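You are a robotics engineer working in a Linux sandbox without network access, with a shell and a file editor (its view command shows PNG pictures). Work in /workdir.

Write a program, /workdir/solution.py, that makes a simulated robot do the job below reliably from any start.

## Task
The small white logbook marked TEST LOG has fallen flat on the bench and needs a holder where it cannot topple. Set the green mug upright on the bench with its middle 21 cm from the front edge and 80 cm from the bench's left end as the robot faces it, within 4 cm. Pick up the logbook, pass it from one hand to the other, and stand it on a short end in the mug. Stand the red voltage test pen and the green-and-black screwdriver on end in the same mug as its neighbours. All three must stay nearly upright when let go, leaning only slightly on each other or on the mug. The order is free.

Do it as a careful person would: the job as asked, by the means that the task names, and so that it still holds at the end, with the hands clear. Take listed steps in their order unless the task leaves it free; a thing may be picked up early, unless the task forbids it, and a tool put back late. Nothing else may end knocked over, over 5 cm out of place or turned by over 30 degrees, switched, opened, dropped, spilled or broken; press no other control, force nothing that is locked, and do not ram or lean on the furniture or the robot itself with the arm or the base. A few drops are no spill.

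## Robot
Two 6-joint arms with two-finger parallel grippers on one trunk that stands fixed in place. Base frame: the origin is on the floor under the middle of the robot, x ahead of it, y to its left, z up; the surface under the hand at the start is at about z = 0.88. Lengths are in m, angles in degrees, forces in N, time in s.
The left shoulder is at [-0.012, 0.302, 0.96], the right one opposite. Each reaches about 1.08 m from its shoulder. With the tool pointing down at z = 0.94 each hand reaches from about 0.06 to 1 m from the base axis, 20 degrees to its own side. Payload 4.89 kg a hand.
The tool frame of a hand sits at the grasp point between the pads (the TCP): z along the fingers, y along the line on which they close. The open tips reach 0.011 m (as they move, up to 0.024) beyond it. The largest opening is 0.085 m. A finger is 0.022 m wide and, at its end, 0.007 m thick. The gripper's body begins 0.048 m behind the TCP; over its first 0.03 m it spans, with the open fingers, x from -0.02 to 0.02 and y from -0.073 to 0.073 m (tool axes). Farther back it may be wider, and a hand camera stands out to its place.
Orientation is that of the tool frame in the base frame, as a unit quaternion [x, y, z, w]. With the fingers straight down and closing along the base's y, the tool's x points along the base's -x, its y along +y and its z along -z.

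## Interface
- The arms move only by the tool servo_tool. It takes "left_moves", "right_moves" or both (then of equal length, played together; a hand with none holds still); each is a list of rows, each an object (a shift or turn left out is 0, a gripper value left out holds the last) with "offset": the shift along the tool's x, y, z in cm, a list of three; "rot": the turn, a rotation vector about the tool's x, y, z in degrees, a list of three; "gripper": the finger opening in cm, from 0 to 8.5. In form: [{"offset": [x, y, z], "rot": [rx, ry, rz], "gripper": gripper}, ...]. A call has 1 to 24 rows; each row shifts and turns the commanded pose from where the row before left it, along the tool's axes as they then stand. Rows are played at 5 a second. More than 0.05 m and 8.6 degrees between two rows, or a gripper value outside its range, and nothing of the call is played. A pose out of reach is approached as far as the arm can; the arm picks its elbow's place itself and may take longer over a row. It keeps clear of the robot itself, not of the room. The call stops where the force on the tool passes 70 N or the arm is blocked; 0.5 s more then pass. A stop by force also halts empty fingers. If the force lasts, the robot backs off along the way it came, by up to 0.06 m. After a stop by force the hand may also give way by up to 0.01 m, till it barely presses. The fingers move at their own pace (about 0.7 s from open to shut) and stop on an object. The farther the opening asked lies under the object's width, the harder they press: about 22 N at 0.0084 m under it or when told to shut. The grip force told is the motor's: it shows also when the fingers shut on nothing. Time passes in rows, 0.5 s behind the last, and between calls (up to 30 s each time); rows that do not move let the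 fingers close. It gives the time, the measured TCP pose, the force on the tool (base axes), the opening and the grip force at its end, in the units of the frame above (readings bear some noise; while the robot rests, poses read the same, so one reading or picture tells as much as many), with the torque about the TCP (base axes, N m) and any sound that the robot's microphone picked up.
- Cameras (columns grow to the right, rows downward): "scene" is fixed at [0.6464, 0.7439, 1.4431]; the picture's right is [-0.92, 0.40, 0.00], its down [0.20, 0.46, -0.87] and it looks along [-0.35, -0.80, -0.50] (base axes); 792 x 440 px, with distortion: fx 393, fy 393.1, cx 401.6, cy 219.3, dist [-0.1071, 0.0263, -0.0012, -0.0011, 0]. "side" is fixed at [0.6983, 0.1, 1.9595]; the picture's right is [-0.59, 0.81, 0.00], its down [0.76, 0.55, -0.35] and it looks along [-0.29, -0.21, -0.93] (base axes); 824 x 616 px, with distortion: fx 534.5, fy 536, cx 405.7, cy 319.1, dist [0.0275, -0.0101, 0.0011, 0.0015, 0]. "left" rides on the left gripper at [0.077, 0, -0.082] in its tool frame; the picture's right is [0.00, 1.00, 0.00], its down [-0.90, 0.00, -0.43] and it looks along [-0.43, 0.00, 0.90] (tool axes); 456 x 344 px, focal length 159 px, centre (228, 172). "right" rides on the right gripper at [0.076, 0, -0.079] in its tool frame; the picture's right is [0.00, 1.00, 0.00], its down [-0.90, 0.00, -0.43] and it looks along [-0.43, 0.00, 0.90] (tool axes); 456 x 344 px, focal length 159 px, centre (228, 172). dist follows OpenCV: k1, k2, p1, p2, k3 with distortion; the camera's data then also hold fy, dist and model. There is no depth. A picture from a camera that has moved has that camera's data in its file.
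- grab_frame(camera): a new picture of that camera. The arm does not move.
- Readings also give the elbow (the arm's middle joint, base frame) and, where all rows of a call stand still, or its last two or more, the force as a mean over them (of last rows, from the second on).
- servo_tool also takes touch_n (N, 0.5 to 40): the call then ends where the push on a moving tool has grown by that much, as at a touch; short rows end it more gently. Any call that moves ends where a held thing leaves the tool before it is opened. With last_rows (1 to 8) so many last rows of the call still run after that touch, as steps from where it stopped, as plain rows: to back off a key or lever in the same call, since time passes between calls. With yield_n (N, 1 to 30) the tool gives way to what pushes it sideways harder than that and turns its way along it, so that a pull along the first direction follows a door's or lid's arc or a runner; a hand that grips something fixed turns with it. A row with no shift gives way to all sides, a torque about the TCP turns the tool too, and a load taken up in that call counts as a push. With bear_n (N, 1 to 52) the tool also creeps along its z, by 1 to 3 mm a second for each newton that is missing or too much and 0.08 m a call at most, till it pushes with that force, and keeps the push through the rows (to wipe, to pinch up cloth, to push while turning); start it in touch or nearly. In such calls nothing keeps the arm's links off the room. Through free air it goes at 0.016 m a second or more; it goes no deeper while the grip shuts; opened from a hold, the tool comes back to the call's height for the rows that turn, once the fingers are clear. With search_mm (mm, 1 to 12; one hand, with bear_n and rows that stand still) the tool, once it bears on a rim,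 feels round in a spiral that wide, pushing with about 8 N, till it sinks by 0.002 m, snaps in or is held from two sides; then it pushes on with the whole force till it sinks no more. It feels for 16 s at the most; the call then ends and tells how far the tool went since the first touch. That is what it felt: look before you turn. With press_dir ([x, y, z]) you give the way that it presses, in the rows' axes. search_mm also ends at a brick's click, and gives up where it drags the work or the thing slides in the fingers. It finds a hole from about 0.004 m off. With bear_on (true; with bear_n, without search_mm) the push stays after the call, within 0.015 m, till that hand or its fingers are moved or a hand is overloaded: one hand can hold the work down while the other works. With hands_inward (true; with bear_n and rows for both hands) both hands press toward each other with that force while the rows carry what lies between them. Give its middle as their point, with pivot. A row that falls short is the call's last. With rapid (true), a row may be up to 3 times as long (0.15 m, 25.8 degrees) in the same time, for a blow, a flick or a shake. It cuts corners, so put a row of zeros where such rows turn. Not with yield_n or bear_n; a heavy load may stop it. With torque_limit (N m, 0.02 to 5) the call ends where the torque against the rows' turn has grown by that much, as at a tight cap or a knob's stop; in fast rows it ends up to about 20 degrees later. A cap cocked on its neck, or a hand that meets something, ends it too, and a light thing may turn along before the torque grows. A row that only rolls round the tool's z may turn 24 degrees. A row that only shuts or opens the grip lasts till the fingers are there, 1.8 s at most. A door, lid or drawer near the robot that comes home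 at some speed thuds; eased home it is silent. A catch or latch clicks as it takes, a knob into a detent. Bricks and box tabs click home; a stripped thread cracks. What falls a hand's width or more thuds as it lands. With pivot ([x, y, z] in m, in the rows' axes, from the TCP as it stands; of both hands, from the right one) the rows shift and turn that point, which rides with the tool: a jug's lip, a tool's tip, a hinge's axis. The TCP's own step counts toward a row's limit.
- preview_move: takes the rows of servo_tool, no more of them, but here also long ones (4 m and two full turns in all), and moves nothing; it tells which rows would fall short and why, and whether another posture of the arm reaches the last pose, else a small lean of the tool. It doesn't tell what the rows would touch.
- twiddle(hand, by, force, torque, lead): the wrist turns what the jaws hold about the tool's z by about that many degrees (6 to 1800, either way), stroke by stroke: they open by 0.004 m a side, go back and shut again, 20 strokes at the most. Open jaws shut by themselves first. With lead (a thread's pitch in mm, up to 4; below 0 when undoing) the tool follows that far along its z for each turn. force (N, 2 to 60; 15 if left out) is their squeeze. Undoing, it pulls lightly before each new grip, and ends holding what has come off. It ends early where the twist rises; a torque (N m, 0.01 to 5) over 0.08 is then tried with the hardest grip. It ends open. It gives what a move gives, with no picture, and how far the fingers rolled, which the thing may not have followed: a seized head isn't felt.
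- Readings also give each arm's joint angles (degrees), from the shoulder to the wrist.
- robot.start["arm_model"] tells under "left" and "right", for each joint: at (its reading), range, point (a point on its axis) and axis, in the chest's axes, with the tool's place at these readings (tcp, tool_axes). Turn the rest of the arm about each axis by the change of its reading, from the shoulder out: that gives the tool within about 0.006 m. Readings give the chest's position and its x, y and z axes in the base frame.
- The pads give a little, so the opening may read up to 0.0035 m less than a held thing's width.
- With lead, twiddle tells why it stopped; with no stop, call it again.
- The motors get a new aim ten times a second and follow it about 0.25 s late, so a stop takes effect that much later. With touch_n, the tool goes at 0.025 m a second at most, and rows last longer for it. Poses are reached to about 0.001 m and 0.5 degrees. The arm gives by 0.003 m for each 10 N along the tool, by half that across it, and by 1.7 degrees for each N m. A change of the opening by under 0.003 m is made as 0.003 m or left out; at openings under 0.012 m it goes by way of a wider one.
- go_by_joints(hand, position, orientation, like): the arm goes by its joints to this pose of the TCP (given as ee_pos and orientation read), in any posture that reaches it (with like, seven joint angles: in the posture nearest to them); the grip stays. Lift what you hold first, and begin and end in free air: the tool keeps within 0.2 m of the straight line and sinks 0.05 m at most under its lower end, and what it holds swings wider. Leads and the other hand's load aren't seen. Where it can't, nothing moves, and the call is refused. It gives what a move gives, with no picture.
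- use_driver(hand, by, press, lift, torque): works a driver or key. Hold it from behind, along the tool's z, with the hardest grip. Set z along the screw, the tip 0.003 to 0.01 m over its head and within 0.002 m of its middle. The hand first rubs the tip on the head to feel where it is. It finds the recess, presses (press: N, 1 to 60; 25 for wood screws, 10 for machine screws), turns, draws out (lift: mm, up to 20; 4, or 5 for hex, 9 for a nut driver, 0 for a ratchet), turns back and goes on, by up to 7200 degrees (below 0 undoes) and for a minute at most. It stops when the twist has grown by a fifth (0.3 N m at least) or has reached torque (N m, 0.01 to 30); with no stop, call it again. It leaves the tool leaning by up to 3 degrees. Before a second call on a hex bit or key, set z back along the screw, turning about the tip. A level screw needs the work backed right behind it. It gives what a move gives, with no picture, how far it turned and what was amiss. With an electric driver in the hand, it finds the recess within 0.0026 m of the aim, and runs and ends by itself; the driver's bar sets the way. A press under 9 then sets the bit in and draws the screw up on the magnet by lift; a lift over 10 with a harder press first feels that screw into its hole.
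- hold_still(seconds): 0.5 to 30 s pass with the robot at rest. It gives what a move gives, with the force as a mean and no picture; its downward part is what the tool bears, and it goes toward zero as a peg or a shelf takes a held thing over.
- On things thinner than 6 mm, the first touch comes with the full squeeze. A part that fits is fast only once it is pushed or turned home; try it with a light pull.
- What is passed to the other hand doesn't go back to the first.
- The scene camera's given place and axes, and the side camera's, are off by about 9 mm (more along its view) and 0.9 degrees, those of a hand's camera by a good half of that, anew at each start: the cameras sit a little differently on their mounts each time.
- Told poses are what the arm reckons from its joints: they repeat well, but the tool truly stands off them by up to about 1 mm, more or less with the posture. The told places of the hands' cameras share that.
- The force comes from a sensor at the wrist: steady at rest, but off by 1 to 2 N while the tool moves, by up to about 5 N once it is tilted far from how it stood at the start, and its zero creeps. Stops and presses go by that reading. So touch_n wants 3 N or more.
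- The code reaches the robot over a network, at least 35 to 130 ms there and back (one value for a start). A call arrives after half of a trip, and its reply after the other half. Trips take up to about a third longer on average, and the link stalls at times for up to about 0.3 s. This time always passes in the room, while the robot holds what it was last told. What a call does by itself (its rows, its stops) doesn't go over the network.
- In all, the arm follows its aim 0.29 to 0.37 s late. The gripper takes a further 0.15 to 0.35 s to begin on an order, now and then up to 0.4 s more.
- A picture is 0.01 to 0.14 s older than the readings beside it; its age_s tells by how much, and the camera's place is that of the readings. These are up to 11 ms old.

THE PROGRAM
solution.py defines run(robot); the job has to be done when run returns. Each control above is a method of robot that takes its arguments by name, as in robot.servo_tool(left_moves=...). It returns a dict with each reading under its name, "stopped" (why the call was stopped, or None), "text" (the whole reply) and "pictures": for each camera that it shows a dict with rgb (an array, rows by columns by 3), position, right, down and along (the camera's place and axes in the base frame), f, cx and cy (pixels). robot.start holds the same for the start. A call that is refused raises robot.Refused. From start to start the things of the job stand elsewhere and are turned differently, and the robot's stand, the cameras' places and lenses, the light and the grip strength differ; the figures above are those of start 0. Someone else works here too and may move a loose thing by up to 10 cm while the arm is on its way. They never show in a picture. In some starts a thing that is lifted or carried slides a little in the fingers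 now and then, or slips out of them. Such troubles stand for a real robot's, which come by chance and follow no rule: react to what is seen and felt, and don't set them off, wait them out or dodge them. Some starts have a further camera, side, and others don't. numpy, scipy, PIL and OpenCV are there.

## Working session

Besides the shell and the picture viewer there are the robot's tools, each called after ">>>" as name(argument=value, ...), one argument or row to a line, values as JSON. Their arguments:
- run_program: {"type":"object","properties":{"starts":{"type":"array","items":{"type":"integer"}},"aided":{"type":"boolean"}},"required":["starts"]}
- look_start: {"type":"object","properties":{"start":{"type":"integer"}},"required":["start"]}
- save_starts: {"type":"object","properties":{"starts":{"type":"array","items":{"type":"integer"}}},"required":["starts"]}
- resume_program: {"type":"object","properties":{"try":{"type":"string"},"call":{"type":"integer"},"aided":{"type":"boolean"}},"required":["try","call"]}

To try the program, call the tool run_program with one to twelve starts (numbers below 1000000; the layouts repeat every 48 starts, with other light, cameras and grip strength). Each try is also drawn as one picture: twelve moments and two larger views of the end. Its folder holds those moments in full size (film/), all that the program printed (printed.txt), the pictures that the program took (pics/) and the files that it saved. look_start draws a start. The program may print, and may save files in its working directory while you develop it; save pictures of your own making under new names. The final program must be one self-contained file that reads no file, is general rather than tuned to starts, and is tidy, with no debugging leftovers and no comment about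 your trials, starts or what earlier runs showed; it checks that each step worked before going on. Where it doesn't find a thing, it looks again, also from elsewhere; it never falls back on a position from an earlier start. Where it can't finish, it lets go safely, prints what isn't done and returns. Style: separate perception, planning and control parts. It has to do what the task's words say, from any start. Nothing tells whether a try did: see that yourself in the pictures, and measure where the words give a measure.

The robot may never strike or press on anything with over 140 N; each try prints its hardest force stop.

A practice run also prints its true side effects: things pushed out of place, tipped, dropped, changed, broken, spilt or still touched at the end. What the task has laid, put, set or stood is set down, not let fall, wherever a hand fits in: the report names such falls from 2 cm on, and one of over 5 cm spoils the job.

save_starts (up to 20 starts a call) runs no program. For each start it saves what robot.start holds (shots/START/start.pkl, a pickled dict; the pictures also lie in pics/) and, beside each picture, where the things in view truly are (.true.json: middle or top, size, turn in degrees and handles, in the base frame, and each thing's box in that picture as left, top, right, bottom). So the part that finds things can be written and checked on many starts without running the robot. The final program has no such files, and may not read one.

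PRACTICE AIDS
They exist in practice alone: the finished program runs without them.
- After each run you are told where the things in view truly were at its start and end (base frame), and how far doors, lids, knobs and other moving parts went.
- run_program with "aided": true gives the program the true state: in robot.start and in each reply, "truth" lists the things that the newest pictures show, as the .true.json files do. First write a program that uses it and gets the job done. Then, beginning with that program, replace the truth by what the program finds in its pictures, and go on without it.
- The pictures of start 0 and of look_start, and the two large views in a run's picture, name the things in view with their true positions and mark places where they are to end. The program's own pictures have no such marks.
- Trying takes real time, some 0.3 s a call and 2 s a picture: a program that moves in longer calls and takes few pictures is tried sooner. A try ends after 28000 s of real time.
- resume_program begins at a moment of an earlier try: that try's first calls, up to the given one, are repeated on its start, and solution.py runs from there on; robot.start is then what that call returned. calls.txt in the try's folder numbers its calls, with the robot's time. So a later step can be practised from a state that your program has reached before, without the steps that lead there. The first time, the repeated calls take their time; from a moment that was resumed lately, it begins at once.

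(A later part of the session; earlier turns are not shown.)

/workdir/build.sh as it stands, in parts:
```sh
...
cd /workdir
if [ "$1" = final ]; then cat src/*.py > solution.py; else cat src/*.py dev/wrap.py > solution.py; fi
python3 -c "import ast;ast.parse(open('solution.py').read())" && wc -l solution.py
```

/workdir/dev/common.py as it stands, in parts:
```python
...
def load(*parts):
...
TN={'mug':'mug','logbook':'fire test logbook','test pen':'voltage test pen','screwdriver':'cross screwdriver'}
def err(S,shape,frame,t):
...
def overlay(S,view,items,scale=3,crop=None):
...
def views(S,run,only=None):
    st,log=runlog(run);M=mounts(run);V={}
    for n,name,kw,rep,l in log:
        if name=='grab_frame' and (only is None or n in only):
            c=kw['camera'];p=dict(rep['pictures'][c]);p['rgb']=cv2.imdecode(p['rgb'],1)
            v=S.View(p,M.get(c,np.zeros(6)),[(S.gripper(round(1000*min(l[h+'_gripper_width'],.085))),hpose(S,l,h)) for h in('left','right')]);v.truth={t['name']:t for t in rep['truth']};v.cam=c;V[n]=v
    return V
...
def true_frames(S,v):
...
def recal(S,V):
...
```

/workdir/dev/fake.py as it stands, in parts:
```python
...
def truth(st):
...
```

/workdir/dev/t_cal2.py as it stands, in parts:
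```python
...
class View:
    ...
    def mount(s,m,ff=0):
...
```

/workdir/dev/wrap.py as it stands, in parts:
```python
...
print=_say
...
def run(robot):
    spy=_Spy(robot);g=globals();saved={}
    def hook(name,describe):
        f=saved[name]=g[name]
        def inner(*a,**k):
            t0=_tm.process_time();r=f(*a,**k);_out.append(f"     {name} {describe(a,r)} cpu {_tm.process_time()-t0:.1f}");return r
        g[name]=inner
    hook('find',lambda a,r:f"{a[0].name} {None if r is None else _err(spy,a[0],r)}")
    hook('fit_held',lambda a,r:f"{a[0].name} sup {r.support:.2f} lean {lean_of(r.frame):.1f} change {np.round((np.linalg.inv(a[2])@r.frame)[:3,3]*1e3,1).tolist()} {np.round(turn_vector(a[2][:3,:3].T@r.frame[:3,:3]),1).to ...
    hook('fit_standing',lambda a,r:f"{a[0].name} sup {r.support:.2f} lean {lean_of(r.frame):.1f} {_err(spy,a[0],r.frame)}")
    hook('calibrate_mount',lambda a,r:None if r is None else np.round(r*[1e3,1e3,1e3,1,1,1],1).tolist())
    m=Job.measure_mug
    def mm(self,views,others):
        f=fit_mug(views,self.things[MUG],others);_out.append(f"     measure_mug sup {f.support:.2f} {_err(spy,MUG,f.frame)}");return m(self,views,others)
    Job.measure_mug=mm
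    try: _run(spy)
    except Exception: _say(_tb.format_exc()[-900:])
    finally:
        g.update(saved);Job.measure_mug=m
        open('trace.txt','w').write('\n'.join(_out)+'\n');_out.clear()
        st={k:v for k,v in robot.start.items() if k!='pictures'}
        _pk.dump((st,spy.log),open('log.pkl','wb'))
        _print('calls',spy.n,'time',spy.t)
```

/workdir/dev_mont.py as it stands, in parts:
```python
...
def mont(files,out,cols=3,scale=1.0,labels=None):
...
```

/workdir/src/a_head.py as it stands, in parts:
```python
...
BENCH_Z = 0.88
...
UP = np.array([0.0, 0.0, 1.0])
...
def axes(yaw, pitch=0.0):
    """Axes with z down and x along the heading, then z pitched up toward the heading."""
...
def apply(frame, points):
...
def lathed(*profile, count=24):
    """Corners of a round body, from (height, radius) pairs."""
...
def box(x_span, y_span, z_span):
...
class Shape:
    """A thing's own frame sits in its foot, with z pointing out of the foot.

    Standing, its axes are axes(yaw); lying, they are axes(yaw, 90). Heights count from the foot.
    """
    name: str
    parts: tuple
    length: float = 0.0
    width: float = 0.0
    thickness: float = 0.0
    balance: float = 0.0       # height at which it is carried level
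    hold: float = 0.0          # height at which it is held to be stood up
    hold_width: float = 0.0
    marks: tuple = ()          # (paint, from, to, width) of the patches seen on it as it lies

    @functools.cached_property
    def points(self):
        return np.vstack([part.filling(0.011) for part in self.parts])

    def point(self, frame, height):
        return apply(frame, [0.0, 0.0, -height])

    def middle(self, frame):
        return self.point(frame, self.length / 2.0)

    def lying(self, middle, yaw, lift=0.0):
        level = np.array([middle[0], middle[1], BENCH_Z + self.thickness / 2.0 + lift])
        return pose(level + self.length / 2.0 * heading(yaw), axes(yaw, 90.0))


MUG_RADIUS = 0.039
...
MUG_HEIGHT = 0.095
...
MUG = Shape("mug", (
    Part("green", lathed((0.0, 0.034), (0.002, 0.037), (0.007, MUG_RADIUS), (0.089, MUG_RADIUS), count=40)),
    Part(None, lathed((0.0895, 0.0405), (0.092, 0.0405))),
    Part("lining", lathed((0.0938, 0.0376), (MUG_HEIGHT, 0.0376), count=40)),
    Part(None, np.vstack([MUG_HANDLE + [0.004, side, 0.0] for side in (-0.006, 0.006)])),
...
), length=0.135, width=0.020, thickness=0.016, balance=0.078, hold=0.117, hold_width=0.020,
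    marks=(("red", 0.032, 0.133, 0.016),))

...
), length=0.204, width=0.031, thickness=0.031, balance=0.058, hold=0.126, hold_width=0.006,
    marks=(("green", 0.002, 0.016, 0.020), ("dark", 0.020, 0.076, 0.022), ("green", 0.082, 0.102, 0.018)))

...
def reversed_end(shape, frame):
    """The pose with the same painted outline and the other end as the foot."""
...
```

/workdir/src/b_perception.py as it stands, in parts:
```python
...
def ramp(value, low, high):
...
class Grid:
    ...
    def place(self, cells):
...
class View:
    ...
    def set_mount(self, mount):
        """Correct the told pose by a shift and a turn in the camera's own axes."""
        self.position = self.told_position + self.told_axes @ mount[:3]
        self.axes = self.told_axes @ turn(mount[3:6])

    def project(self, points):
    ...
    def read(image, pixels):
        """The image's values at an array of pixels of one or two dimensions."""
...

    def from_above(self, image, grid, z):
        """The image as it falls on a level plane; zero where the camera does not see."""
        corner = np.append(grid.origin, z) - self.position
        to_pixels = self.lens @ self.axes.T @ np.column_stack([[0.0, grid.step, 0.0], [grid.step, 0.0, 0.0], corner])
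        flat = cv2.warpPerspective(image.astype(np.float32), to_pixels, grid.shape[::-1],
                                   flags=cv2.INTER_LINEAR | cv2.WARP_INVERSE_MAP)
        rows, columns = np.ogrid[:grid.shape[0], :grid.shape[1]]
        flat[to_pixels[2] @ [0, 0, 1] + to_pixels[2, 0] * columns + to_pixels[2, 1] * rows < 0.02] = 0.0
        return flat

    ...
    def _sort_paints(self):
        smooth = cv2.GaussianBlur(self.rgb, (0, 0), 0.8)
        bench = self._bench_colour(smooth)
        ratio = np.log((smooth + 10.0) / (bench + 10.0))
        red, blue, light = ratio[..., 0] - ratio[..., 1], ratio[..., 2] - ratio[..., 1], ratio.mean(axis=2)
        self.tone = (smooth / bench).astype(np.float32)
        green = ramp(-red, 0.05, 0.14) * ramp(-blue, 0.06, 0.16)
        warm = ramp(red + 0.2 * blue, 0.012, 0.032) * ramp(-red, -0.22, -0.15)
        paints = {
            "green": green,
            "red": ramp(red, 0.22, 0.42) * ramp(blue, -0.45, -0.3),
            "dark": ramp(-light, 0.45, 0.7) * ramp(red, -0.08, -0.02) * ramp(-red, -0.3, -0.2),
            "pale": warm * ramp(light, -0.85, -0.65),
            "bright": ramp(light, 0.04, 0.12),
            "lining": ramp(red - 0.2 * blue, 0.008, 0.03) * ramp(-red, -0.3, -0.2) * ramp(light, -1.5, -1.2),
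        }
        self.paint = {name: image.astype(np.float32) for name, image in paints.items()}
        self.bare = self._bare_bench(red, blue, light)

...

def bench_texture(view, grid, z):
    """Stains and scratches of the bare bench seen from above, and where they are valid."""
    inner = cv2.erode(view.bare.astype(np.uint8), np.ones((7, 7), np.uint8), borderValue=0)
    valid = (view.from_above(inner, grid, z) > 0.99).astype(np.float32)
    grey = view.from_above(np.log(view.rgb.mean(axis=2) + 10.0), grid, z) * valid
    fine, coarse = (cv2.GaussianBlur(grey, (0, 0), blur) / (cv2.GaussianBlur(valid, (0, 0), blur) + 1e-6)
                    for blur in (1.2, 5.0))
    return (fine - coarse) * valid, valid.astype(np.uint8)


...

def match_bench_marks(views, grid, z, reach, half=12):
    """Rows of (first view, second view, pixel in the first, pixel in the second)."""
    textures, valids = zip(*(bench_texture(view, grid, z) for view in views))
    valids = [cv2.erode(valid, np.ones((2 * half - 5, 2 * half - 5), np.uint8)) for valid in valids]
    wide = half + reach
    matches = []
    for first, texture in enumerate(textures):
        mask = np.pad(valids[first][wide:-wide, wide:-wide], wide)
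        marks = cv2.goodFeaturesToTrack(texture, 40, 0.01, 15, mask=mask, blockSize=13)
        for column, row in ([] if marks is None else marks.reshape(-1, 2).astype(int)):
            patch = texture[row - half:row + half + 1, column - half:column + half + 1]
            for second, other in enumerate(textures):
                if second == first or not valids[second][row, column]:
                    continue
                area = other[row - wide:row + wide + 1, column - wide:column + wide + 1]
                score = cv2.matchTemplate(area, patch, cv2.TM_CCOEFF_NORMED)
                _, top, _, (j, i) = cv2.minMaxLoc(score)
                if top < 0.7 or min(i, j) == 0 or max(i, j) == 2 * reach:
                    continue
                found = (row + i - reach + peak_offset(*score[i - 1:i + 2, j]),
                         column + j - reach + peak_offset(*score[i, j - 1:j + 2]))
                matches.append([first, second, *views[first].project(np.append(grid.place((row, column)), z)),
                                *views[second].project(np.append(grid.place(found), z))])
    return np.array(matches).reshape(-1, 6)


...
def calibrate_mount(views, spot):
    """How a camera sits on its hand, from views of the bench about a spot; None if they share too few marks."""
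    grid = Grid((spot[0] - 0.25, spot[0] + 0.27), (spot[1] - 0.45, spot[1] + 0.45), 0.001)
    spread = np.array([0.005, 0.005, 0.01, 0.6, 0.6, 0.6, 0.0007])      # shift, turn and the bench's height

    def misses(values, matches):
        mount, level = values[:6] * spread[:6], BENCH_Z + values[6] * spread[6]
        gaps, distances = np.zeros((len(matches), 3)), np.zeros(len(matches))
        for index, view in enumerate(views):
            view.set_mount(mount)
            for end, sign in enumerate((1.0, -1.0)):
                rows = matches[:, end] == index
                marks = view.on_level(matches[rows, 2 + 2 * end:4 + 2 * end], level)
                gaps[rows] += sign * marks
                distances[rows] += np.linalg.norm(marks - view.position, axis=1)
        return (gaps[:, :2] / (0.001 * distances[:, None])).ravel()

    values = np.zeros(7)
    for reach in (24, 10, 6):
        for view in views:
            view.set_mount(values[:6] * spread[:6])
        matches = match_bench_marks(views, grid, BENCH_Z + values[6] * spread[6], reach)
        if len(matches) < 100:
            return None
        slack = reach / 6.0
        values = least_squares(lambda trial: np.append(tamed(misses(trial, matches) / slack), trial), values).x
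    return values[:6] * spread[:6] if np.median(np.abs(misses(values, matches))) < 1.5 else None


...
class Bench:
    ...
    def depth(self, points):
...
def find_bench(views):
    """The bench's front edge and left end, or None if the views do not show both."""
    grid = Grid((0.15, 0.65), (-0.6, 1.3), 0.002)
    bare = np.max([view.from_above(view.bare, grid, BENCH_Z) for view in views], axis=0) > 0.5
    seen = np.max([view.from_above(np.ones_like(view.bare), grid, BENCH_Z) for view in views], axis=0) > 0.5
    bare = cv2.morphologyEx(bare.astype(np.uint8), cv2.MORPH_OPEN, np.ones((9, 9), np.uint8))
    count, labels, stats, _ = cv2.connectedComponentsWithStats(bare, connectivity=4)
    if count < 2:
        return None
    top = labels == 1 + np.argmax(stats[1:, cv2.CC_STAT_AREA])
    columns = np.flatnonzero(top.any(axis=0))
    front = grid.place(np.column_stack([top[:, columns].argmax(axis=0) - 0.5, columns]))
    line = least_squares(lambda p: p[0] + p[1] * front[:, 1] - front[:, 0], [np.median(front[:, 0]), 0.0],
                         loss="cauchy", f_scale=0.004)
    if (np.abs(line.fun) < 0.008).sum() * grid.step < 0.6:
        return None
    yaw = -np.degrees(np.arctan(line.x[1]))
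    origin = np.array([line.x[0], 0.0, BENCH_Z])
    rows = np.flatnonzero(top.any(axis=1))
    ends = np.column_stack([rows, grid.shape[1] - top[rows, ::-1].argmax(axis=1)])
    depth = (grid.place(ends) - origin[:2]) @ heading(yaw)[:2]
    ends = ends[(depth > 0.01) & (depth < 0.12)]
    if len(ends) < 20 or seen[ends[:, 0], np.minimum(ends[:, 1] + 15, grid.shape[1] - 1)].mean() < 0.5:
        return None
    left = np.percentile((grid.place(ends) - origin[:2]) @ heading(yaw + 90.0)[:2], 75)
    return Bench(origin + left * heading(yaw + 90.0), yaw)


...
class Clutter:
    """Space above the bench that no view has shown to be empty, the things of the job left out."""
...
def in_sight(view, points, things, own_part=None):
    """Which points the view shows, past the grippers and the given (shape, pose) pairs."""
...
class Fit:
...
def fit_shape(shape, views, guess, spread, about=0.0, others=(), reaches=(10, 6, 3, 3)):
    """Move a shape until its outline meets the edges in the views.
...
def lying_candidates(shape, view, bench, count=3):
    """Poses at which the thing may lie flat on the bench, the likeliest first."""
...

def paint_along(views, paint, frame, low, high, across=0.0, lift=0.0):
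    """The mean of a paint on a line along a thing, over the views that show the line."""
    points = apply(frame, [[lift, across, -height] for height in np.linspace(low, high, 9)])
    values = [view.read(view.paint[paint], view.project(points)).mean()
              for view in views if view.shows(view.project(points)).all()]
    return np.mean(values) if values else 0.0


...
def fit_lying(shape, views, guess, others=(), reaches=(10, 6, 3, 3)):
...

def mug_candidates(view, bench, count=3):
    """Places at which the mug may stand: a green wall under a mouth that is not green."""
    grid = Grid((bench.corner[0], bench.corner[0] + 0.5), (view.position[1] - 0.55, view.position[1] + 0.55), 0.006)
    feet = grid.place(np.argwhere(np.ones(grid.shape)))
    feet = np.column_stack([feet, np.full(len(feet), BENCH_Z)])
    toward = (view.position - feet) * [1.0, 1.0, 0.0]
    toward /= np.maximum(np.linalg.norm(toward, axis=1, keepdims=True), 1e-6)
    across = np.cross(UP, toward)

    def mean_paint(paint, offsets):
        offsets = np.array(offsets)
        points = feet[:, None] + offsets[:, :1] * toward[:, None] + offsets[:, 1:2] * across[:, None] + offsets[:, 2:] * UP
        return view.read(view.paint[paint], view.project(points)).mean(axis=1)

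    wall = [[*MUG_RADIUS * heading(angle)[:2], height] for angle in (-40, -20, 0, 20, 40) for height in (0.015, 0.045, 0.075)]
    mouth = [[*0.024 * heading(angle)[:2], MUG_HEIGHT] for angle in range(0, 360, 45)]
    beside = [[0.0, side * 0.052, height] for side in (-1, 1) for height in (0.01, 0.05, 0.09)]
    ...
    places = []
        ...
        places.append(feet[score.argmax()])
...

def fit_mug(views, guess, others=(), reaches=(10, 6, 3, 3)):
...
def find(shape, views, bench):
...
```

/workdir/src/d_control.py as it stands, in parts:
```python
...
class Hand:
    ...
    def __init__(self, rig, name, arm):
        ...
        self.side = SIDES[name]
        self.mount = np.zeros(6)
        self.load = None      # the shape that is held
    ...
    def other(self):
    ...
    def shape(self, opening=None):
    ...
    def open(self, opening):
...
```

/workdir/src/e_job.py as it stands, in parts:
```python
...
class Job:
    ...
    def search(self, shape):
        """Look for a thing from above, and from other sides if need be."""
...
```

```bash
cd /workdir && python3 - <<'E'
p='src/a_head.py';s=open(p).read()
s=s.replace('lathed((0.0, 0.034), (0.002, 0.037), (0.007, MUG_RADIUS), (0.089, MUG_RADIUS), count=40)','lathed((0.0, 0.033), (0.002, 0.036), (0.007, 0.0373), (0.089, MUG_RADIUS), count=40)')
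s=s.replace('lathed((0.0938, 0.0376), (MUG_HEIGHT, 0.0376), count=40)','lathed((0.0945, 0.0377), (0.0955, 0.0377), count=40)')
open(p,'w').write(s)
p='src/b_perception.py';s=open(p).read()
s=s.replace('''        """Correct the told pose by a shift and a turn in the camera's own axes."""
        self.position = self.told_position + self.told_axes @ mount[:3]
''','''        """Correct the told pose by a shift and a turn in the camera's own axes, and by the arm's error in height."""
        self.position = self.told_position + self.told_axes @ mount[:3] + mount[6] * UP
''')
s=s.replace('''    spread = np.array([0.005, 0.005, 0.01, 0.6, 0.6, 0.6, 0.0007])      # shift, turn and the bench's height
''','''    spread = np.array([0.005, 0.005, 0.01, 0.6, 0.6, 0.6, 0.001])
''')
s=s.replace('''        mount, level = values[:6] * spread[:6], BENCH_Z + values[6] * spread[6]
''','')
s=s.replace('''            view.set_mount(mount)
            for end''','''            view.set_mount(values * spread)
            for end''')
s=s.replace('4 + 2 * end], level)','4 + 2 * end], BENCH_Z)')
s=s.replace('view.set_mount(values[:6] * spread[:6])','view.set_mount(values * spread)')
s=s.replace('match_bench_marks(views, grid, BENCH_Z + values[6] * spread[6], reach)','match_bench_marks(views, grid, reach)')
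s=s.replace('return values[:6] * spread[:6] if','return values * spread if')
s=s.replace('def match_bench_marks(views, grid, z, reach, half=12)','def match_bench_marks(views, grid, reach, half=12)')
s=s.replace('bench_texture(view, grid, z)','bench_texture(view, grid)')
s=s.replace('view.from_above(inner, grid, z)','view.from_above(inner, grid)').replace('+ 10.0), grid, z) * valid','+ 10.0), grid) * valid')
s=s.replace('np.append(grid.place((row, column)), z)','np.append(grid.place((row, column)), BENCH_Z)').replace('np.append(grid.place(found), z)','np.append(grid.place(found), BENCH_Z)')
s=s.replace('def from_above(self, image, grid, z):','def from_above(self, image, grid, z=BENCH_Z):').replace('view.from_above(view.bare, grid, BENCH_Z)','view.from_above(view.bare, grid)').replace('np.ones_like(view.bare), grid, BENCH_Z)','np.ones_like(view.bare), grid)')
open(p,'w').write(s)
p='dev/common.py';s=open(p).read()
s=s.replace("M.get(c,np.zeros(6))","np.r_[M.get(c,np.zeros(7)),0][:7]").replace("m=[np.array(eval(re.search(r'\\[.*\\]',l).group()))*[1e-3,1e-3,1e-3,1,1,1] for","m=[np.r_[eval(re.search(r'\\[.*\\]',l).group()),0][:7]*[1e-3,1e-3,1e-3,1,1,1,1e-3] for")
open(p,'w').write(s)
p='dev/wrap.py';s=open(p).read()
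s=s.replace("r*[1e3,1e3,1e3,1,1,1]","r*[1e3,1e3,1e3,1,1,1,1e3]")
open(p,'w').write(s)
p='src/d_control.py';s=open(p).read()
s=s.replace("self.mount = np.zeros(6)","self.mount = np.zeros(7)")
open(p,'w').write(s)
E
cat > dev/t1.py <<'E'
from common import *
S=load()
for run in ('007_start0','007_start1'):
    V=recal(S,views(S,run))
    for c in ('left','right'):
        vs=[v for v in V.values() if v.cam==c];print(run,c,(vs[0].position-vs[0].told_position)*1e3)
        o=[]
        for k,v in V.items():
            f=true_frames(S,v).get(S.MUG)
            if v.cam!=c or f is None: continue
            fit=S.fit_mug([v],f)
            if fit.support:o.append(f"{k}:{fit.support:.2f}/{np.linalg.norm(err(S,S.MUG,fit.frame,v.truth['mug'])[:2]):.1f}")
        print(' '.join(o))
E
timeout 500 python3 dev/t1.py 2>&1 | grep -v Warn
```

```text
007_start0 left [ 0.25 -3.68 -1.74]
54:0.89/0.8 57:1.00/1.2 63:1.00/1.8 73:0.85/2.7 85:1.00/1.0 87:0.84/0.4 97:1.00/1.2 99:0.87/0.4 105:1.00/1.3 107:0.80/0.5
007_start0 right [-1.2   1.56 15.68]
23:0.91/2.1 25:0.87/0.8 27:0.91/1.0 29:0.89/1.0 31:0.93/0.8 36:1.00/1.7 38:0.65/1.1 40:0.87/0.5 43:0.85/0.3 51:0.85/0.7 72:0.38/0.3 82:0.93/1.8 90:0.92/0.4 92:0.82/0.4 94:0.97/1.3 102:1.00/0.4 110:0.92/0.0 112:0.81/1.3 114:0.97/1.2
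007_start1 left [ 0.87 -4.14 -3.84]
9:1.00/0.9 60:0.85/1.3 63:1.00/1.4 69:0.91/1.6 79:0.91/1.1 92:0.74/0.9 116:0.78/1.2 129:0.67/0.4 133:0.67/1.2 136:0.95/1.2 141:0.57/0.7 154:0.63/0.5
007_start1 right [ 0.04  0.5  -1.31]
23:0.94/1.6 25:0.89/1.8 27:0.95/1.0 29:0.97/0.6 31:0.94/1.0 33:0.94/1.1 36:0.94/0.8 38:0.97/1.5 40:0.88/1.2 43:0.79/1.6 46:0.83/1.6 49:0.88/1.7 57:0.85/2.5 68:1.00/2.4 78:0.39/1.9 91:0.84/1.1 117:0.79/1.6 130:0.77/1.5 142:0.76/1.6 155:0.69/1.6
```

```bash
cd /workdir && cat > dev/t1.py <<'E'
from common import *
S=load()
b=S.Bench(np.array([.3,.8,.88]),0.)
ims=[]
for run,bb in (('007_start0',b),('007_start1',S.Bench(np.array([.4,.85,.88]),0.))):
  V=recal(S,views(S,run))
  for k,v in V.items():
    for sh in S.LONG_THINGS:
        for g in S.lying_candidates(sh,v,bb):
            fit=S.fit_lying(sh,[v],g,reaches=(5,3,3));t=v.truth.get(TN[sh.name])
            paints=np.mean([S.paint_along([v],paint,fit.frame,low,high,a*w,.4*sh.thickness) for paint,low,high,w in sh.marks for a in(-.35,.35)])
            sc=fit.support*min(1,paints/.6)
            e=99 if t is None else np.linalg.norm(sh.middle(fit.frame)-t['centre'])*1e3
            if sc>.4 and e>35:
                print(run,k,sh.name,round(sc,2),round(e),sh.middle(fit.frame));ims.append(overlay(S,v,[(sh,fit.frame)],3,300))
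mont(ims[:24],'v/a.png',6)
E
timeout 500 python3 dev/t1.py 2>&1 | grep -v Warn
```

```text
007_start0 3 test pen 0.63 55 [0.63 0.31 0.89]
007_start0 5 logbook 0.68 404 [0.83 0.35 0.89]
007_start0 5 logbook 0.44 387 [0.84 0.24 0.89]
007_start0 5 logbook 0.59 394 [0.83 0.32 0.89]
007_start0 5 test pen 0.44 51 [0.63 0.31 0.89]
007_start0 7 logbook 0.49 409 [0.83 0.36 0.89]
007_start0 7 logbook 0.43 395 [0.84 0.29 0.89]
007_start0 7 test pen 0.68 53 [0.63 0.31 0.89]
007_start0 9 logbook 0.56 395 [0.83 0.31 0.89]
007_start0 9 test pen 0.68 49 [0.63 0.31 0.89]
007_start0 11 logbook 0.8 328 [ 0.32 -0.09  0.89]
007_start0 11 logbook 0.69 130 [0.32 0.24 0.89]
007_start0 11 test pen 0.6 50 [0.63 0.31 0.89]
007_start0 13 test pen 0.41 666 [ 0.86 -0.28  0.89]
007_start0 13 test pen 0.65 54 [0.63 0.31 0.89]
007_start0 15 logbook 0.44 259 [ 0.33 -0.02  0.89]
007_start0 15 logbook 0.42 128 [0.32 0.2  0.89]
007_start0 15 test pen 0.63 50 [0.63 0.31 0.89]
007_start0 18 logbook 0.42 135 [0.33 0.26 0.89]
007_start0 18 test pen 0.73 50 [0.63 0.31 0.89]
007_start0 20 logbook 0.41 113 [0.34 0.23 0.89]
007_start0 20 test pen 0.7 54 [0.63 0.31 0.89]
007_start0 23 test pen 0.47 1279 [ 0.43 -0.95  0.89]
007_start0 23 test pen 0.47 1048 [ 0.43 -0.71  0.89]
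007_start0 23 test pen 0.52 803 [ 0.85 -0.43  0.89]
007_start0 23 screwdriver 0.41 109 [ 0.35 -0.29  0.9 ]
007_start0 25 logbook 0.43 1033 [ 0.78 -0.77  0.89]
007_start0 25 test pen 0.52 809 [ 0.85 -0.44  0.89]
007_start0 25 test pen 0.47 1070 [ 0.42 -0.73  0.89]
007_start0 25 screwdriver 0.64 109 [ 0.35 -0.29  0.9 ]
007_start0 27 test pen 0.51 49 [0.63 0.31 0.89]
007_start0 27 screwdriver 0.54 104 [ 0.35 -0.29  0.9 ]
007_start0 29 logbook 0.65 213 [0.32 0.04 0.89]
007_start0 29 screwdriver 0.58 104 [ 0.35 -0.29  0.9 ]
007_start0 31 screwdriver 0.51 109 [ 0.34 -0.28  0.9 ]
007_start0 33 logbook 0.91 373 [ 0.32 -0.14  0.89]
007_start0 33 logbook 0.66 148 [0.32 0.14 0.89]
007_start0 33 logbook 0.72 188 [0.32 0.07 0.89]
007_start0 36 logbook 0.74 427 [ 0.32 -0.2   0.89]
007_start0 36 logbook 0.57 522 [ 0.32 -0.29  0.89]
007_start0 36 screwdriver 0.61 104 [ 0.35 -0.28  0.9 ]
007_start0 38 logbook 0.49 402 [ 0.34 -0.17  0.89]
007_start0 38 screwdriver 0.57 105 [ 0.35 -0.28  0.9 ]
007_start0 40 logbook 0.46 624 [ 0.49 -0.41  0.89]
007_start0 40 test pen 0.52 1068 [ 0.44 -0.73  0.89]
007_start0 40 test pen 0.48 1075 [ 0.39 -0.73  0.89]
007_start0 43 test pen 0.42 1025 [ 0.45 -0.69  0.89]
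007_start0 51 screwdriver 0.51 105 [ 0.35 -0.28  0.9 ]
007_start0 54 logbook 0.41 174 [0.33 0.09 0.89]
007_start0 62 logbook 0.45 170 [0.32 0.19 0.89]
007_start0 62 logbook 0.5 53 [0.46 0.27 0.89]
007_start0 62 test pen 0.62 51 [0.63 0.31 0.89]
007_start0 63 test pen 0.43 58 [0.64 0.31 0.89]
007_start0 72 test pen 0.54 807 [ 0.86 -0.43  0.89]
007_start0 72 test pen 0.69 53 [0.63 0.31 0.89]
007_start0 82 logbook 0.62 47 [ 0.59 -0.33  0.89]
007_start0 82 logbook 0.46 51 [ 0.59 -0.23  0.89]
007_start0 85 logbook 0.47 1063 [0.32 0.74 0.89]
007_start0 85 logbook 0.44 816 [0.32 0.49 0.89]
007_start0 85 test pen 0.64 53 [0.63 0.31 0.89]
007_start0 87 logbook 0.52 378 [ 0.32 -0.01  0.89]
007_start0 87 test pen 0.72 49 [0.63 0.31 0.89]
007_start0 90 logbook 0.42 308 [ 0.32 -0.12  0.89]
007_start0 90 test pen 1.0 802 [ 0.85 -0.43  0.89]
007_start0 90 test pen 0.46 1068 [ 0.42 -0.73  0.89]
007_start0 90 test pen 0.66 753 [ 0.85 -0.38  0.89]
007_start0 90 screwdriver 0.54 109 [ 0.35 -0.29  0.9 ]
007_start0 92 test pen 0.58 48 [0.63 0.31 0.89]
007_start0 92 screwdriver 0.58 104 [ 0.35 -0.29  0.9 ]
007_start0 94 logbook 0.63 48 [ 0.59 -0.33  0.89]
007_start0 94 logbook 0.44 52 [ 0.59 -0.23  0.89]
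007_start0 97 test pen 0.64 53 [0.63 0.31 0.89]
007_start0 99 test pen 0.7 49 [0.63 0.31 0.89]
007_start0 102 logbook 0.46 475 [0.32 0.11 0.89]
007_start0 102 test pen 0.54 51 [0.63 0.31 0.89]
007_start0 105 test pen 0.64 53 [0.63 0.31 0.89]
007_start0 107 logbook 0.44 644 [0.84 0.31 0.89]
007_start0 107 logbook 0.51 379 [ 0.32 -0.01  0.89]
007_start0 107 test pen 0.67 49 [0.63 0.31 0.89]
007_start0 110 test pen 1.0 795 [ 0.85 -0.42  0.89]
007_start0 110 test pen 0.46 1068 [ 0.42 -0.73  0.89]
007_start0 110 test pen 0.68 755 [ 0.85 -0.38  0.89]
007_start0 110 screwdriver 0.58 109 [ 0.35 -0.29  0.9 ]
007_start0 112 logbook 0.45 740 [0.84 0.41 0.89]
007_start0 112 test pen 0.5 48 [0.63 0.31 0.89]
007_start0 112 screwdriver 0.58 104 [ 0.35 -0.29  0.9 ]
007_start0 114 logbook 0.44 51 [ 0.59 -0.23  0.89]
007_start0 114 logbook 0.62 53 [ 0.59 -0.34  0.89]
007_start0 117 logbook 0.64 57 [ 0.59 -0.34  0.89]
007_start0 117 logbook 0.41 54 [ 0.59 -0.23  0.89]
007_start1 3 screwdriver 0.52 104 [ 0.48 -0.03  0.9 ]
007_start1 7 test pen 0.41 604 [0.81 0.86 0.89]
007_start1 7 screwdriver 0.52 105 [ 0.48 -0.03  0.9 ]
007_start1 9 logbook 0.44 326 [0.91 0.31 0.89]
007_start1 9 screwdriver 0.45 107 [ 0.48 -0.03  0.9 ]
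007_start1 11 test pen 0.42 51 [0.81 0.3  0.89]
007_start1 11 screwdriver 0.54 105 [ 0.48 -0.03  0.9 ]
007_start1 13 screwdriver 0.41 105 [ 0.49 -0.03  0.9 ]
007_start1 15 logbook 0.43 405 [ 0.37 -0.01  0.89]
007_start1 15 screwdriver 0.51 110 [ 0.49 -0.03  0.9 ]
007_start1 20 screwdriver 0.62 104 [ 0.48 -0.03  0.9 ]
007_start1 23 logbook 0.48 1023 [ 0.94 -0.63  0.89]
007_start1 23 test pen 0.47 1016 [ 0.47 -0.71  0.89]
007_start1 23 test pen 0.43 1233 [ 0.48 -0.94  0.89]
007_start1 25 logbook 0.4 715 [ 0.37 -0.35  0.89]
007_start1 25 screwdriver 0.61 104 [ 0.48 -0.03  0.9 ]
007_start1 27 logbook 0.45 991 [ 0.94 -0.59  0.89]
007_start1 27 screwdriver 0.57 104 [ 0.49 -0.03  0.9 ]
007_start1 29 screwdriver 0.6 105 [ 0.49 -0.03  0.9 ]
007_start1 31 logbook 0.5 300 [0.88 0.34 0.89]
007_start1 31 test pen 0.46 42 [0.8  0.29 0.89]
007_start1 31 screwdriver 0.56 104 [ 0.48 -0.03  0.9 ]
007_start1 33 logbook 0.42 515 [ 0.37 -0.13  0.89]
007_start1 33 screwdriver 0.6 104 [ 0.49 -0.03  0.9 ]
007_start1 38 logbook 0.46 548 [ 0.37 -0.17  0.89]
007_start1 38 logbook 0.4 359 [0.37 0.04 0.89]
007_start1 38 screwdriver 0.62 104 [ 0.49 -0.03  0.9 ]
007_start1 40 test pen 0.48 37 [0.8  0.28 0.89]
007_start1 40 screwdriver 0.47 103 [ 0.48 -0.03  0.9 ]
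007_start1 43 logbook 0.47 1019 [ 0.9  -0.63  0.89]
007_start1 57 screwdriver 0.54 105 [ 0.49 -0.03  0.9 ]
007_start1 60 screwdriver 0.52 103 [ 0.48 -0.03  0.9 ]
007_start1 68 logbook 0.49 52 [0.53 0.26 0.89]
007_start1 69 logbook 0.59 171 [0.37 0.3  0.89]
007_start1 69 screwdriver 0.51 103 [ 0.49 -0.03  0.9 ]
007_start1 78 logbook 0.48 615 [0.78 0.59 0.89]
007_start1 78 logbook 0.44 228 [0.68 0.05 0.89]
007_start1 78 test pen 0.53 570 [ 0.9  -0.3   0.89]
007_start1 78 test pen 0.42 720 [ 0.91 -0.46  0.89]
007_start1 79 logbook 0.41 240 [0.39 0.09 0.89]
007_start1 79 logbook 0.45 255 [ 0.39 -0.04  0.89]
007_start1 79 logbook 0.45 237 [0.39 0.04 0.89]
007_start1 79 screwdriver 0.46 104 [ 0.49 -0.03  0.9 ]
007_start1 91 logbook 0.4 515 [0.94 0.45 0.89]
007_start1 91 test pen 0.61 564 [ 0.9  -0.3   0.89]
007_start1 92 logbook 0.42 257 [ 0.39 -0.04  0.89]
007_start1 92 logbook 0.43 240 [0.39 0.05 0.89]
007_start1 92 screwdriver 0.43 104 [ 0.49 -0.03  0.9 ]
007_start1 96 test pen 0.43 48 [0.81 0.29 0.89]
007_start1 99 test pen 0.42 46 [0.8  0.29 0.89]
007_start1 108 logbook 0.41 302 [0.39 0.23 0.89]
007_start1 116 logbook 0.55 230 [0.84 0.01 0.89]
007_start1 116 logbook 0.43 424 [0.93 0.34 0.89]
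007_start1 116 test pen 0.5 655 [ 0.92 -0.44  0.89]
007_start1 116 test pen 0.46 544 [ 0.9  -0.31  0.89]
007_start1 117 logbook 0.4 249 [ 0.39 -0.03  0.89]
007_start1 117 screwdriver 0.46 100 [ 0.49 -0.02  0.9 ]
007_start1 129 logbook 0.42 430 [0.94 0.34 0.89]
007_start1 129 test pen 0.58 607 [ 0.91 -0.45  0.89]
007_start1 130 test pen 0.43 302 [0.63 0.37 0.89]
007_start1 130 test pen 0.62 256 [0.63 0.32 0.89]
007_start1 130 screwdriver 0.45 100 [ 0.49 -0.02  0.9 ]
007_start1 133 screwdriver 0.55 107 [ 0.49 -0.03  0.9 ]
007_start1 136 screwdriver 0.52 106 [ 0.48 -0.03  0.9 ]
007_start1 141 logbook 0.44 552 [0.82 0.56 0.89]
007_start1 141 logbook 0.48 423 [0.93 0.34 0.89]
007_start1 141 test pen 0.59 606 [ 0.92 -0.44  0.89]
007_start1 141 test pen 0.43 197 [0.79 0.13 0.89]
007_start1 141 test pen 0.62 160 [0.75 0.11 0.89]
007_start1 141 screwdriver 0.45 247 [0.66 0.1  0.9 ]
007_start1 142 test pen 0.43 303 [0.63 0.37 0.89]
007_start1 142 test pen 0.62 253 [0.63 0.32 0.89]
007_start1 142 test pen 0.57 380 [0.37 0.36 0.89]
007_start1 154 logbook 0.43 445 [0.94 0.35 0.89]
007_start1 154 test pen 0.49 486 [ 0.91 -0.31  0.89]
007_start1 154 test pen 0.46 615 [ 0.91 -0.46  0.89]
007_start1 155 test pen 0.57 379 [0.37 0.36 0.89]
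```

View /workdir/v/a.png

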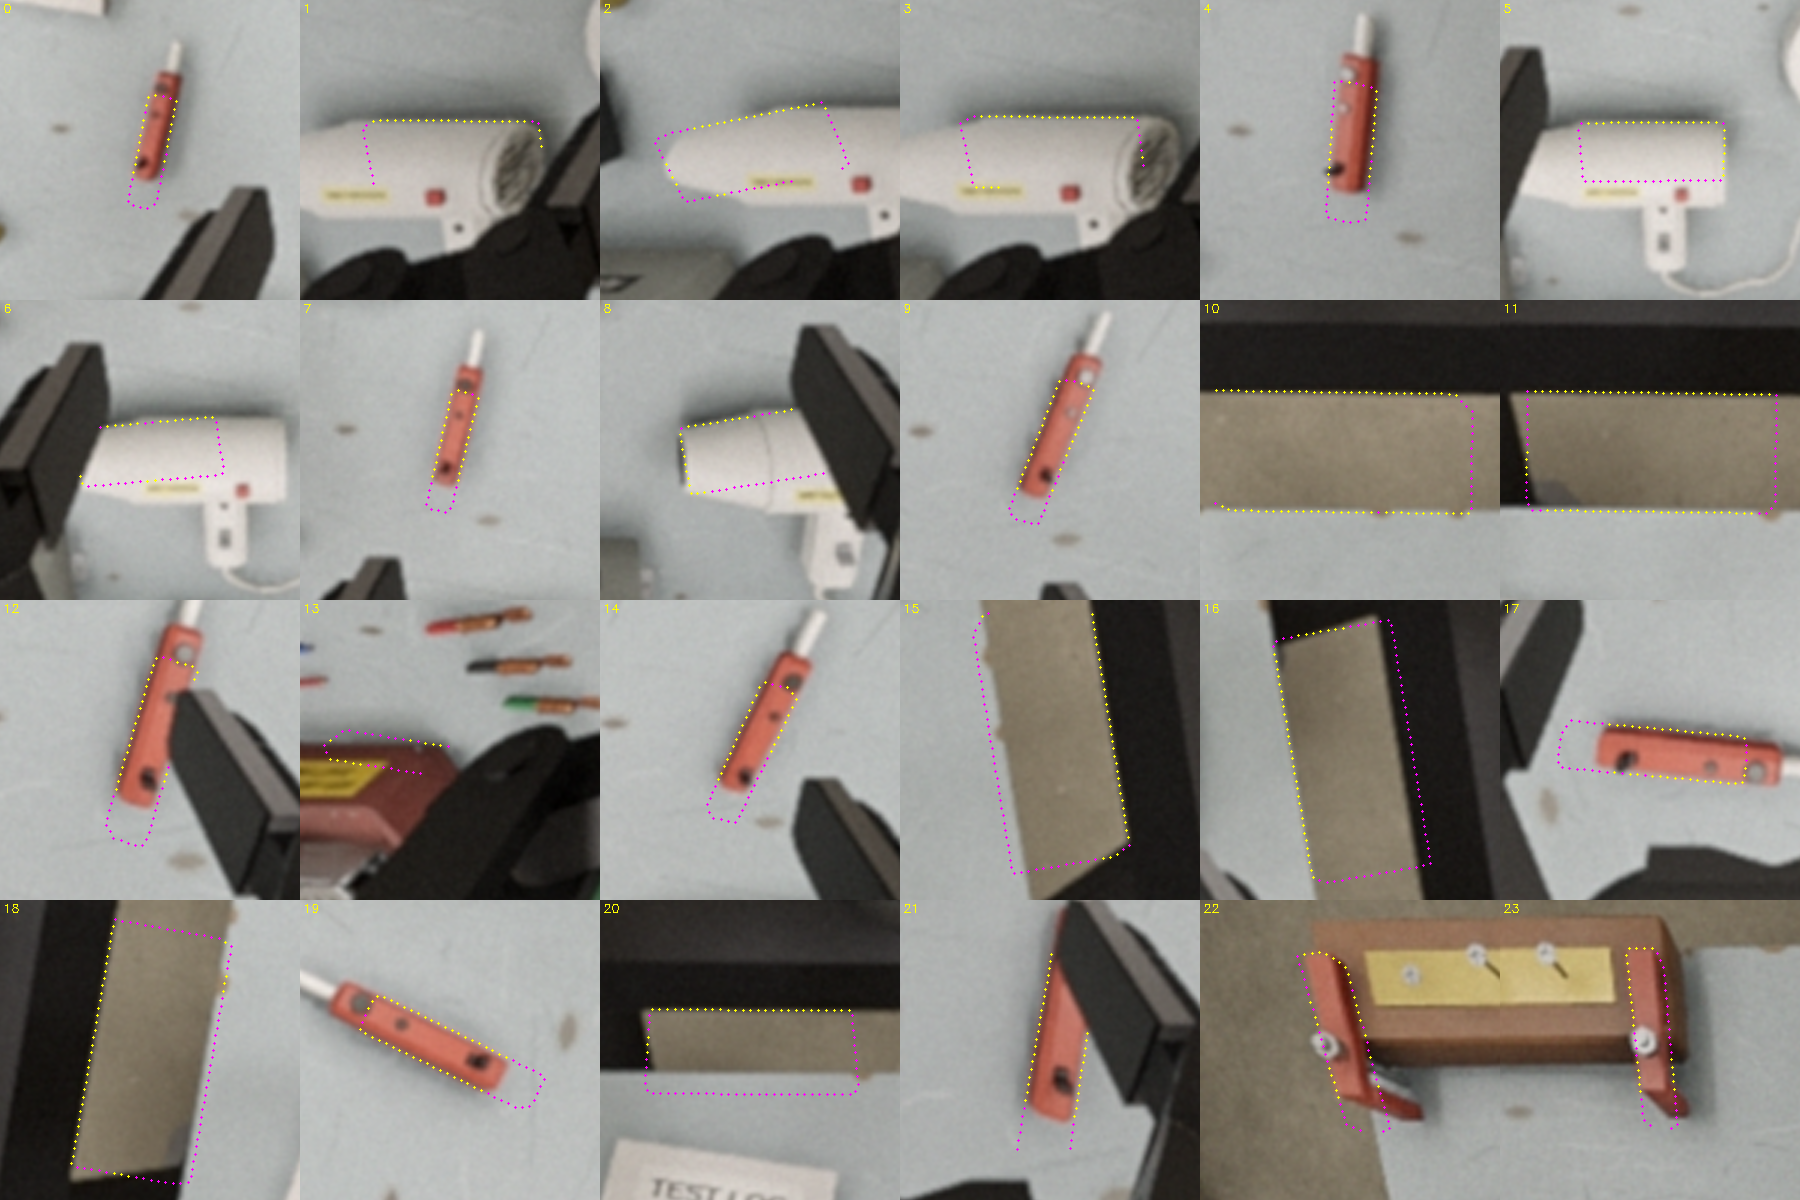

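```bash
cd /workdir && python3 - <<'E'
p='src/b_perception.py';s=open(p).read()
a=s.index('def paint_along');b=s.index('def mug_candidates')
s=s[:a]+'''def likeness(shape, view, frame):
    """From 0 to 1: the lying thing is in sight, has its paints all along and has the bare bench around it."""
    def share(image, points):
        points = apply(frame, points)
        seen = in_sight(view, points, [])
        return view.read(image, view.project(points))[seen].mean() if seen.any() else 1.0, seen.mean()

    top, bottom = 0.4 * shape.thickness, -0.5 * shape.thickness
    inside = [share(view.paint[paint], box([top], np.array([-0.3, 0.3]) * width, -stretch))
              for paint, low, high, width in shape.marks
              for stretch in np.array_split(np.arange(low, high, 0.002), int((high - low) / 0.025) + 1)]
    low, high, side = shape.marks[0][1], shape.marks[-1][2], shape.width / 2.0 + 0.016
    bare = view.bare.astype(np.float32)
    around = [share(bare, box([bottom], (-side, side), -np.linspace(low, high, 12))),
              share(bare, box([bottom], np.linspace(-side, side, 8), (0.02 - low, -0.02 - high)))]
    return (ramp(min(paint for paint, _ in inside), 0.1, 0.5) * ramp(np.mean([seen for _, seen in inside]), 0.3, 0.7)
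            * ramp(around[0][0], 0.2, 0.6) * ramp(around[1][0], 0.1, 0.45))


def stem_first(shape, views, frame):
    """Of the two ways round that a thing can lie, the one at which its thin stem stands out from the bench."""
    def contrast(option):
        heights = np.linspace(*shape.stem, 10)
        points = apply(option, box([0.0], (-0.012, 0.012, -0.002, 0.0, 0.002), -heights))
        tones = [view.read(view.tone, view.project(points)).mean(axis=1).reshape(5, -1)
                 for view in views if in_sight(view, points, []).mean() > 0.8]
        ridges = [np.median(np.abs(tone[2:] - tone[:2].mean(axis=0)).max(axis=0) - np.abs(tone[0] - tone[1]) / 2.0)
                  for tone in tones]
        return np.mean(ridges) if ridges else 0.05

    return max((frame, reversed_end(shape, frame)), key=contrast) if shape.stem else frame


def fit_lying(shape, views, guess, others=(), reaches=(10, 6, 3, 3)):
    return fit_shape(shape, views, guess, [0.0005, 0.02, 0.02, 20.0, 0.05, 0.05], shape.balance, others, reaches)


def find_lying(shape, views, bench):
    """The best supported pose of a thing lying flat on the bench, or None."""
    fits = []
    for view in views:
        for guess in lying_candidates(shape, view, bench):
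            fit = fit_lying(shape, [view], guess, reaches=(5, 3, 3))
            if 0.0 < bench.depth(shape.point(fit.frame, shape.balance)) < Clutter.DEPTH:
                fits.append(Fit(fit.frame, fit.support * likeness(shape, view, fit.frame)))
    fits = [fit for fit in fits if fit.support > 0.5]
    if not fits:
        return None

    def agrees(one, other):
        return np.linalg.norm(shape.point(one.frame, shape.balance) - shape.point(other.frame, shape.balance)) < 0.04

    best = max(fits, key=lambda one: one.support + 0.3 * sum(other.support for other in fits if agrees(one, other)))
    return fit_lying(shape, views, stem_first(shape, views, best.frame), reaches=(5, 3, 3)).frame


'''+s[b:]
s=s.replace('''            "bright": ramp(light, 0.04, 0.12),
''','')
open(p,'w').write(s)
p='src/a_head.py';s=open(p).read()
s=s.replace('''seen on it as it lies
''','''seen on it as it lies
    stem: tuple = ()           # the heights between which it is a thin rod
''')
s=s.replace('marks=(("red", 0.032, 0.133, 0.016),))','marks=(("red", 0.032, 0.133, 0.016),), stem=(0.005, 0.025))')
s=s.replace('("green", 0.082, 0.102, 0.018)))','("green", 0.082, 0.102, 0.018)),\n    stem=(0.115, 0.19))')
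open(p,'w').write(s)
E
cat > dev/t_single.py <<'E'
"""single-view find on all views of the given runs; prints misses and false finds"""
from common import *
S=load()
import collections
C=collections.Counter()
for run in sys.argv[1:]:
  V=views(S,run)
  if run<'008':recal(S,V)
  left=[v for v in V.values() if v.cam=='left'];bb=S.find_bench(left[:4]);out=[]
  for k,v in V.items():
    T=true_frames(S,v)
    for sh in (S.MUG,*S.LONG_THINGS):
        f=S.find(sh,[v],bb);t=v.truth.get(TN[sh.name])
        if f is None:
            if sh in T and S.in_sight(v,S.apply(T[sh],sh.points),[]).mean()>.85 and np.linalg.norm(T[sh][:3,3]-v.position)<.55: out.append(f'{k}{v.cam[0]}:miss {sh.name[:3]}');C['miss']+=1
        else:
            e=np.linalg.norm(err(S,sh,f,t)[:2]) if sh in T else 999
            if e>12: out.append(f'{k}{v.cam[0]}:FALSE {sh.name[:3]} {e:.0f} at {sh.middle(f)[:2]}');C['false']+=1
            else:C['ok']+=1
  print(run,'; '.join(out))
print(C)
E
timeout 550 python3 dev/t_single.py 007_start0 007_start1 2>&1 | grep -v Warn
```

```text
007_start0 5l:FALSE log 17 at [0.45 0.23]; 27r:FALSE scr 104 at [ 0.35 -0.29]; 31r:FALSE scr 102 at [ 0.35 -0.28]; 43r:miss scr; 72r:miss mug; 72r:FALSE tes 32 at [0.61 0.32]; 82r:miss scr; 87l:FALSE log 15 at [ 0.59 -0.27]; 90r:FALSE scr 109 at [ 0.34 -0.28]; 94r:FALSE scr 105 at [ 0.35 -0.28]; 102r:FALSE tes 30 at [0.61 0.32]; 107l:FALSE log 15 at [ 0.59 -0.27]; 114r:miss scr
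007_start1 15l:FALSE scr 102 at [ 0.48 -0.03]; 20l:FALSE scr 104 at [ 0.48 -0.03]; 25r:miss mug; 33r:FALSE tes 15 at [0.77 0.24]; 69l:FALSE tes 38 at [0.76 0.22]; 78r:miss mug; 78r:FALSE log 999 at [0.78 0.59]; 129l:miss mug; 133l:miss mug
Counter({'ok': 138, 'false': 14, 'miss': 8})
```

```bash
cd /workdir && cat > dev/t1.py <<'E'
from common import *
S=load()
ims=[];R={}
for run in ('007_start0','007_start1'):
  V=recal(S,views(S,run))
  for k,v in V.items():
    for sh,f in true_frames(S,v).items():
        if not sh.stem: continue
        for rev,g in enumerate((f,S.reversed_end(sh,f))):
            ac=np.arange(-.016,.0161,.001);P=S.apply(g,S.box([0.],ac,-np.linspace(*sh.stem,12)))
            if S.in_sight(v,P,[]).mean()<.8: continue
            t=v.read(v.tone,v.project(P)).reshape(len(ac),-1,3)
            side=(t[:4].mean(0)+t[-4:].mean(0))/2;dif=np.linalg.norm(t[:4].mean(0)-t[-4:].mean(0),axis=-1)/2
            d=np.linalg.norm(t[11:22]-side,axis=-1).max(0)
            R.setdefault((sh.name,rev),[]).append((np.median(d-dif),np.median(d),1-v.read(v.bare.astype('f4'),v.project(P)).reshape(len(ac),-1)[14:19].max(0).mean()))
for k in R:print(k,len(R[k]));print(np.percentile(R[k],[0,5,25,50,75,95,100],axis=0).T)
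V=recal(S,views(S,'007_start0'));V1=recal(S,views(S,'007_start1'));b=S.Bench(np.array([.3,.8,.88]),0.);b1=S.Bench(np.array([.4,.85,.88]),0.)
for v,sh,bb in ((V[5],S.LOGBOOK,b),(V[87],S.LOGBOOK,b),(V[72],S.PEN,b),(V[102],S.PEN,b),(V1[33],S.PEN,b1),(V1[69],S.PEN,b1),(V1[78],S.LOGBOOK,b1),(V[27],S.SCREWDRIVER,b)):
    ims.append(overlay(S,v,[(sh,S.find(sh,[v],bb))],4,400))
for v,sh in ((V[82],S.SCREWDRIVER),(V1[25],S.MUG)): ims.append(overlay(S,v,[(sh,true_frames(S,v)[sh])],4,400))
mont(ims,'v/a.png',5)
E
timeout 500 python3 dev/t1.py 2>&1 | grep -v Warn
```

```text
('test pen', 0) 38
[[0.19 0.25 0.33 0.39 0.56 0.74 0.96]
 [0.32 0.35 0.41 0.54 0.73 0.85 1.07]
 [0.1  0.14 0.34 0.59 0.92 1.   1.  ]]
('test pen', 1) 49
[[-0.07  0.    0.02  0.04  0.16  0.28  0.76]
 [ 0.01  0.02  0.03  0.11  0.31  0.62  0.86]
 [ 0.    0.    0.    0.05  0.17  0.5   0.9 ]]
('screwdriver', 0) 46
[[-0.02  0.02  0.07  0.19  0.28  0.43  0.49]
 [ 0.07  0.2   0.28  0.35  0.4   0.57  0.64]
 [ 0.    0.    0.    0.    0.34  0.57  0.96]]
('screwdriver', 1) 28
[[-0.01  0.01  0.01  0.03  0.05  0.07  0.08]
 [ 0.02  0.03  0.04  0.07  0.08  0.13  0.18]
 [ 0.    0.    0.    0.01  0.31  1.    1.  ]]
```

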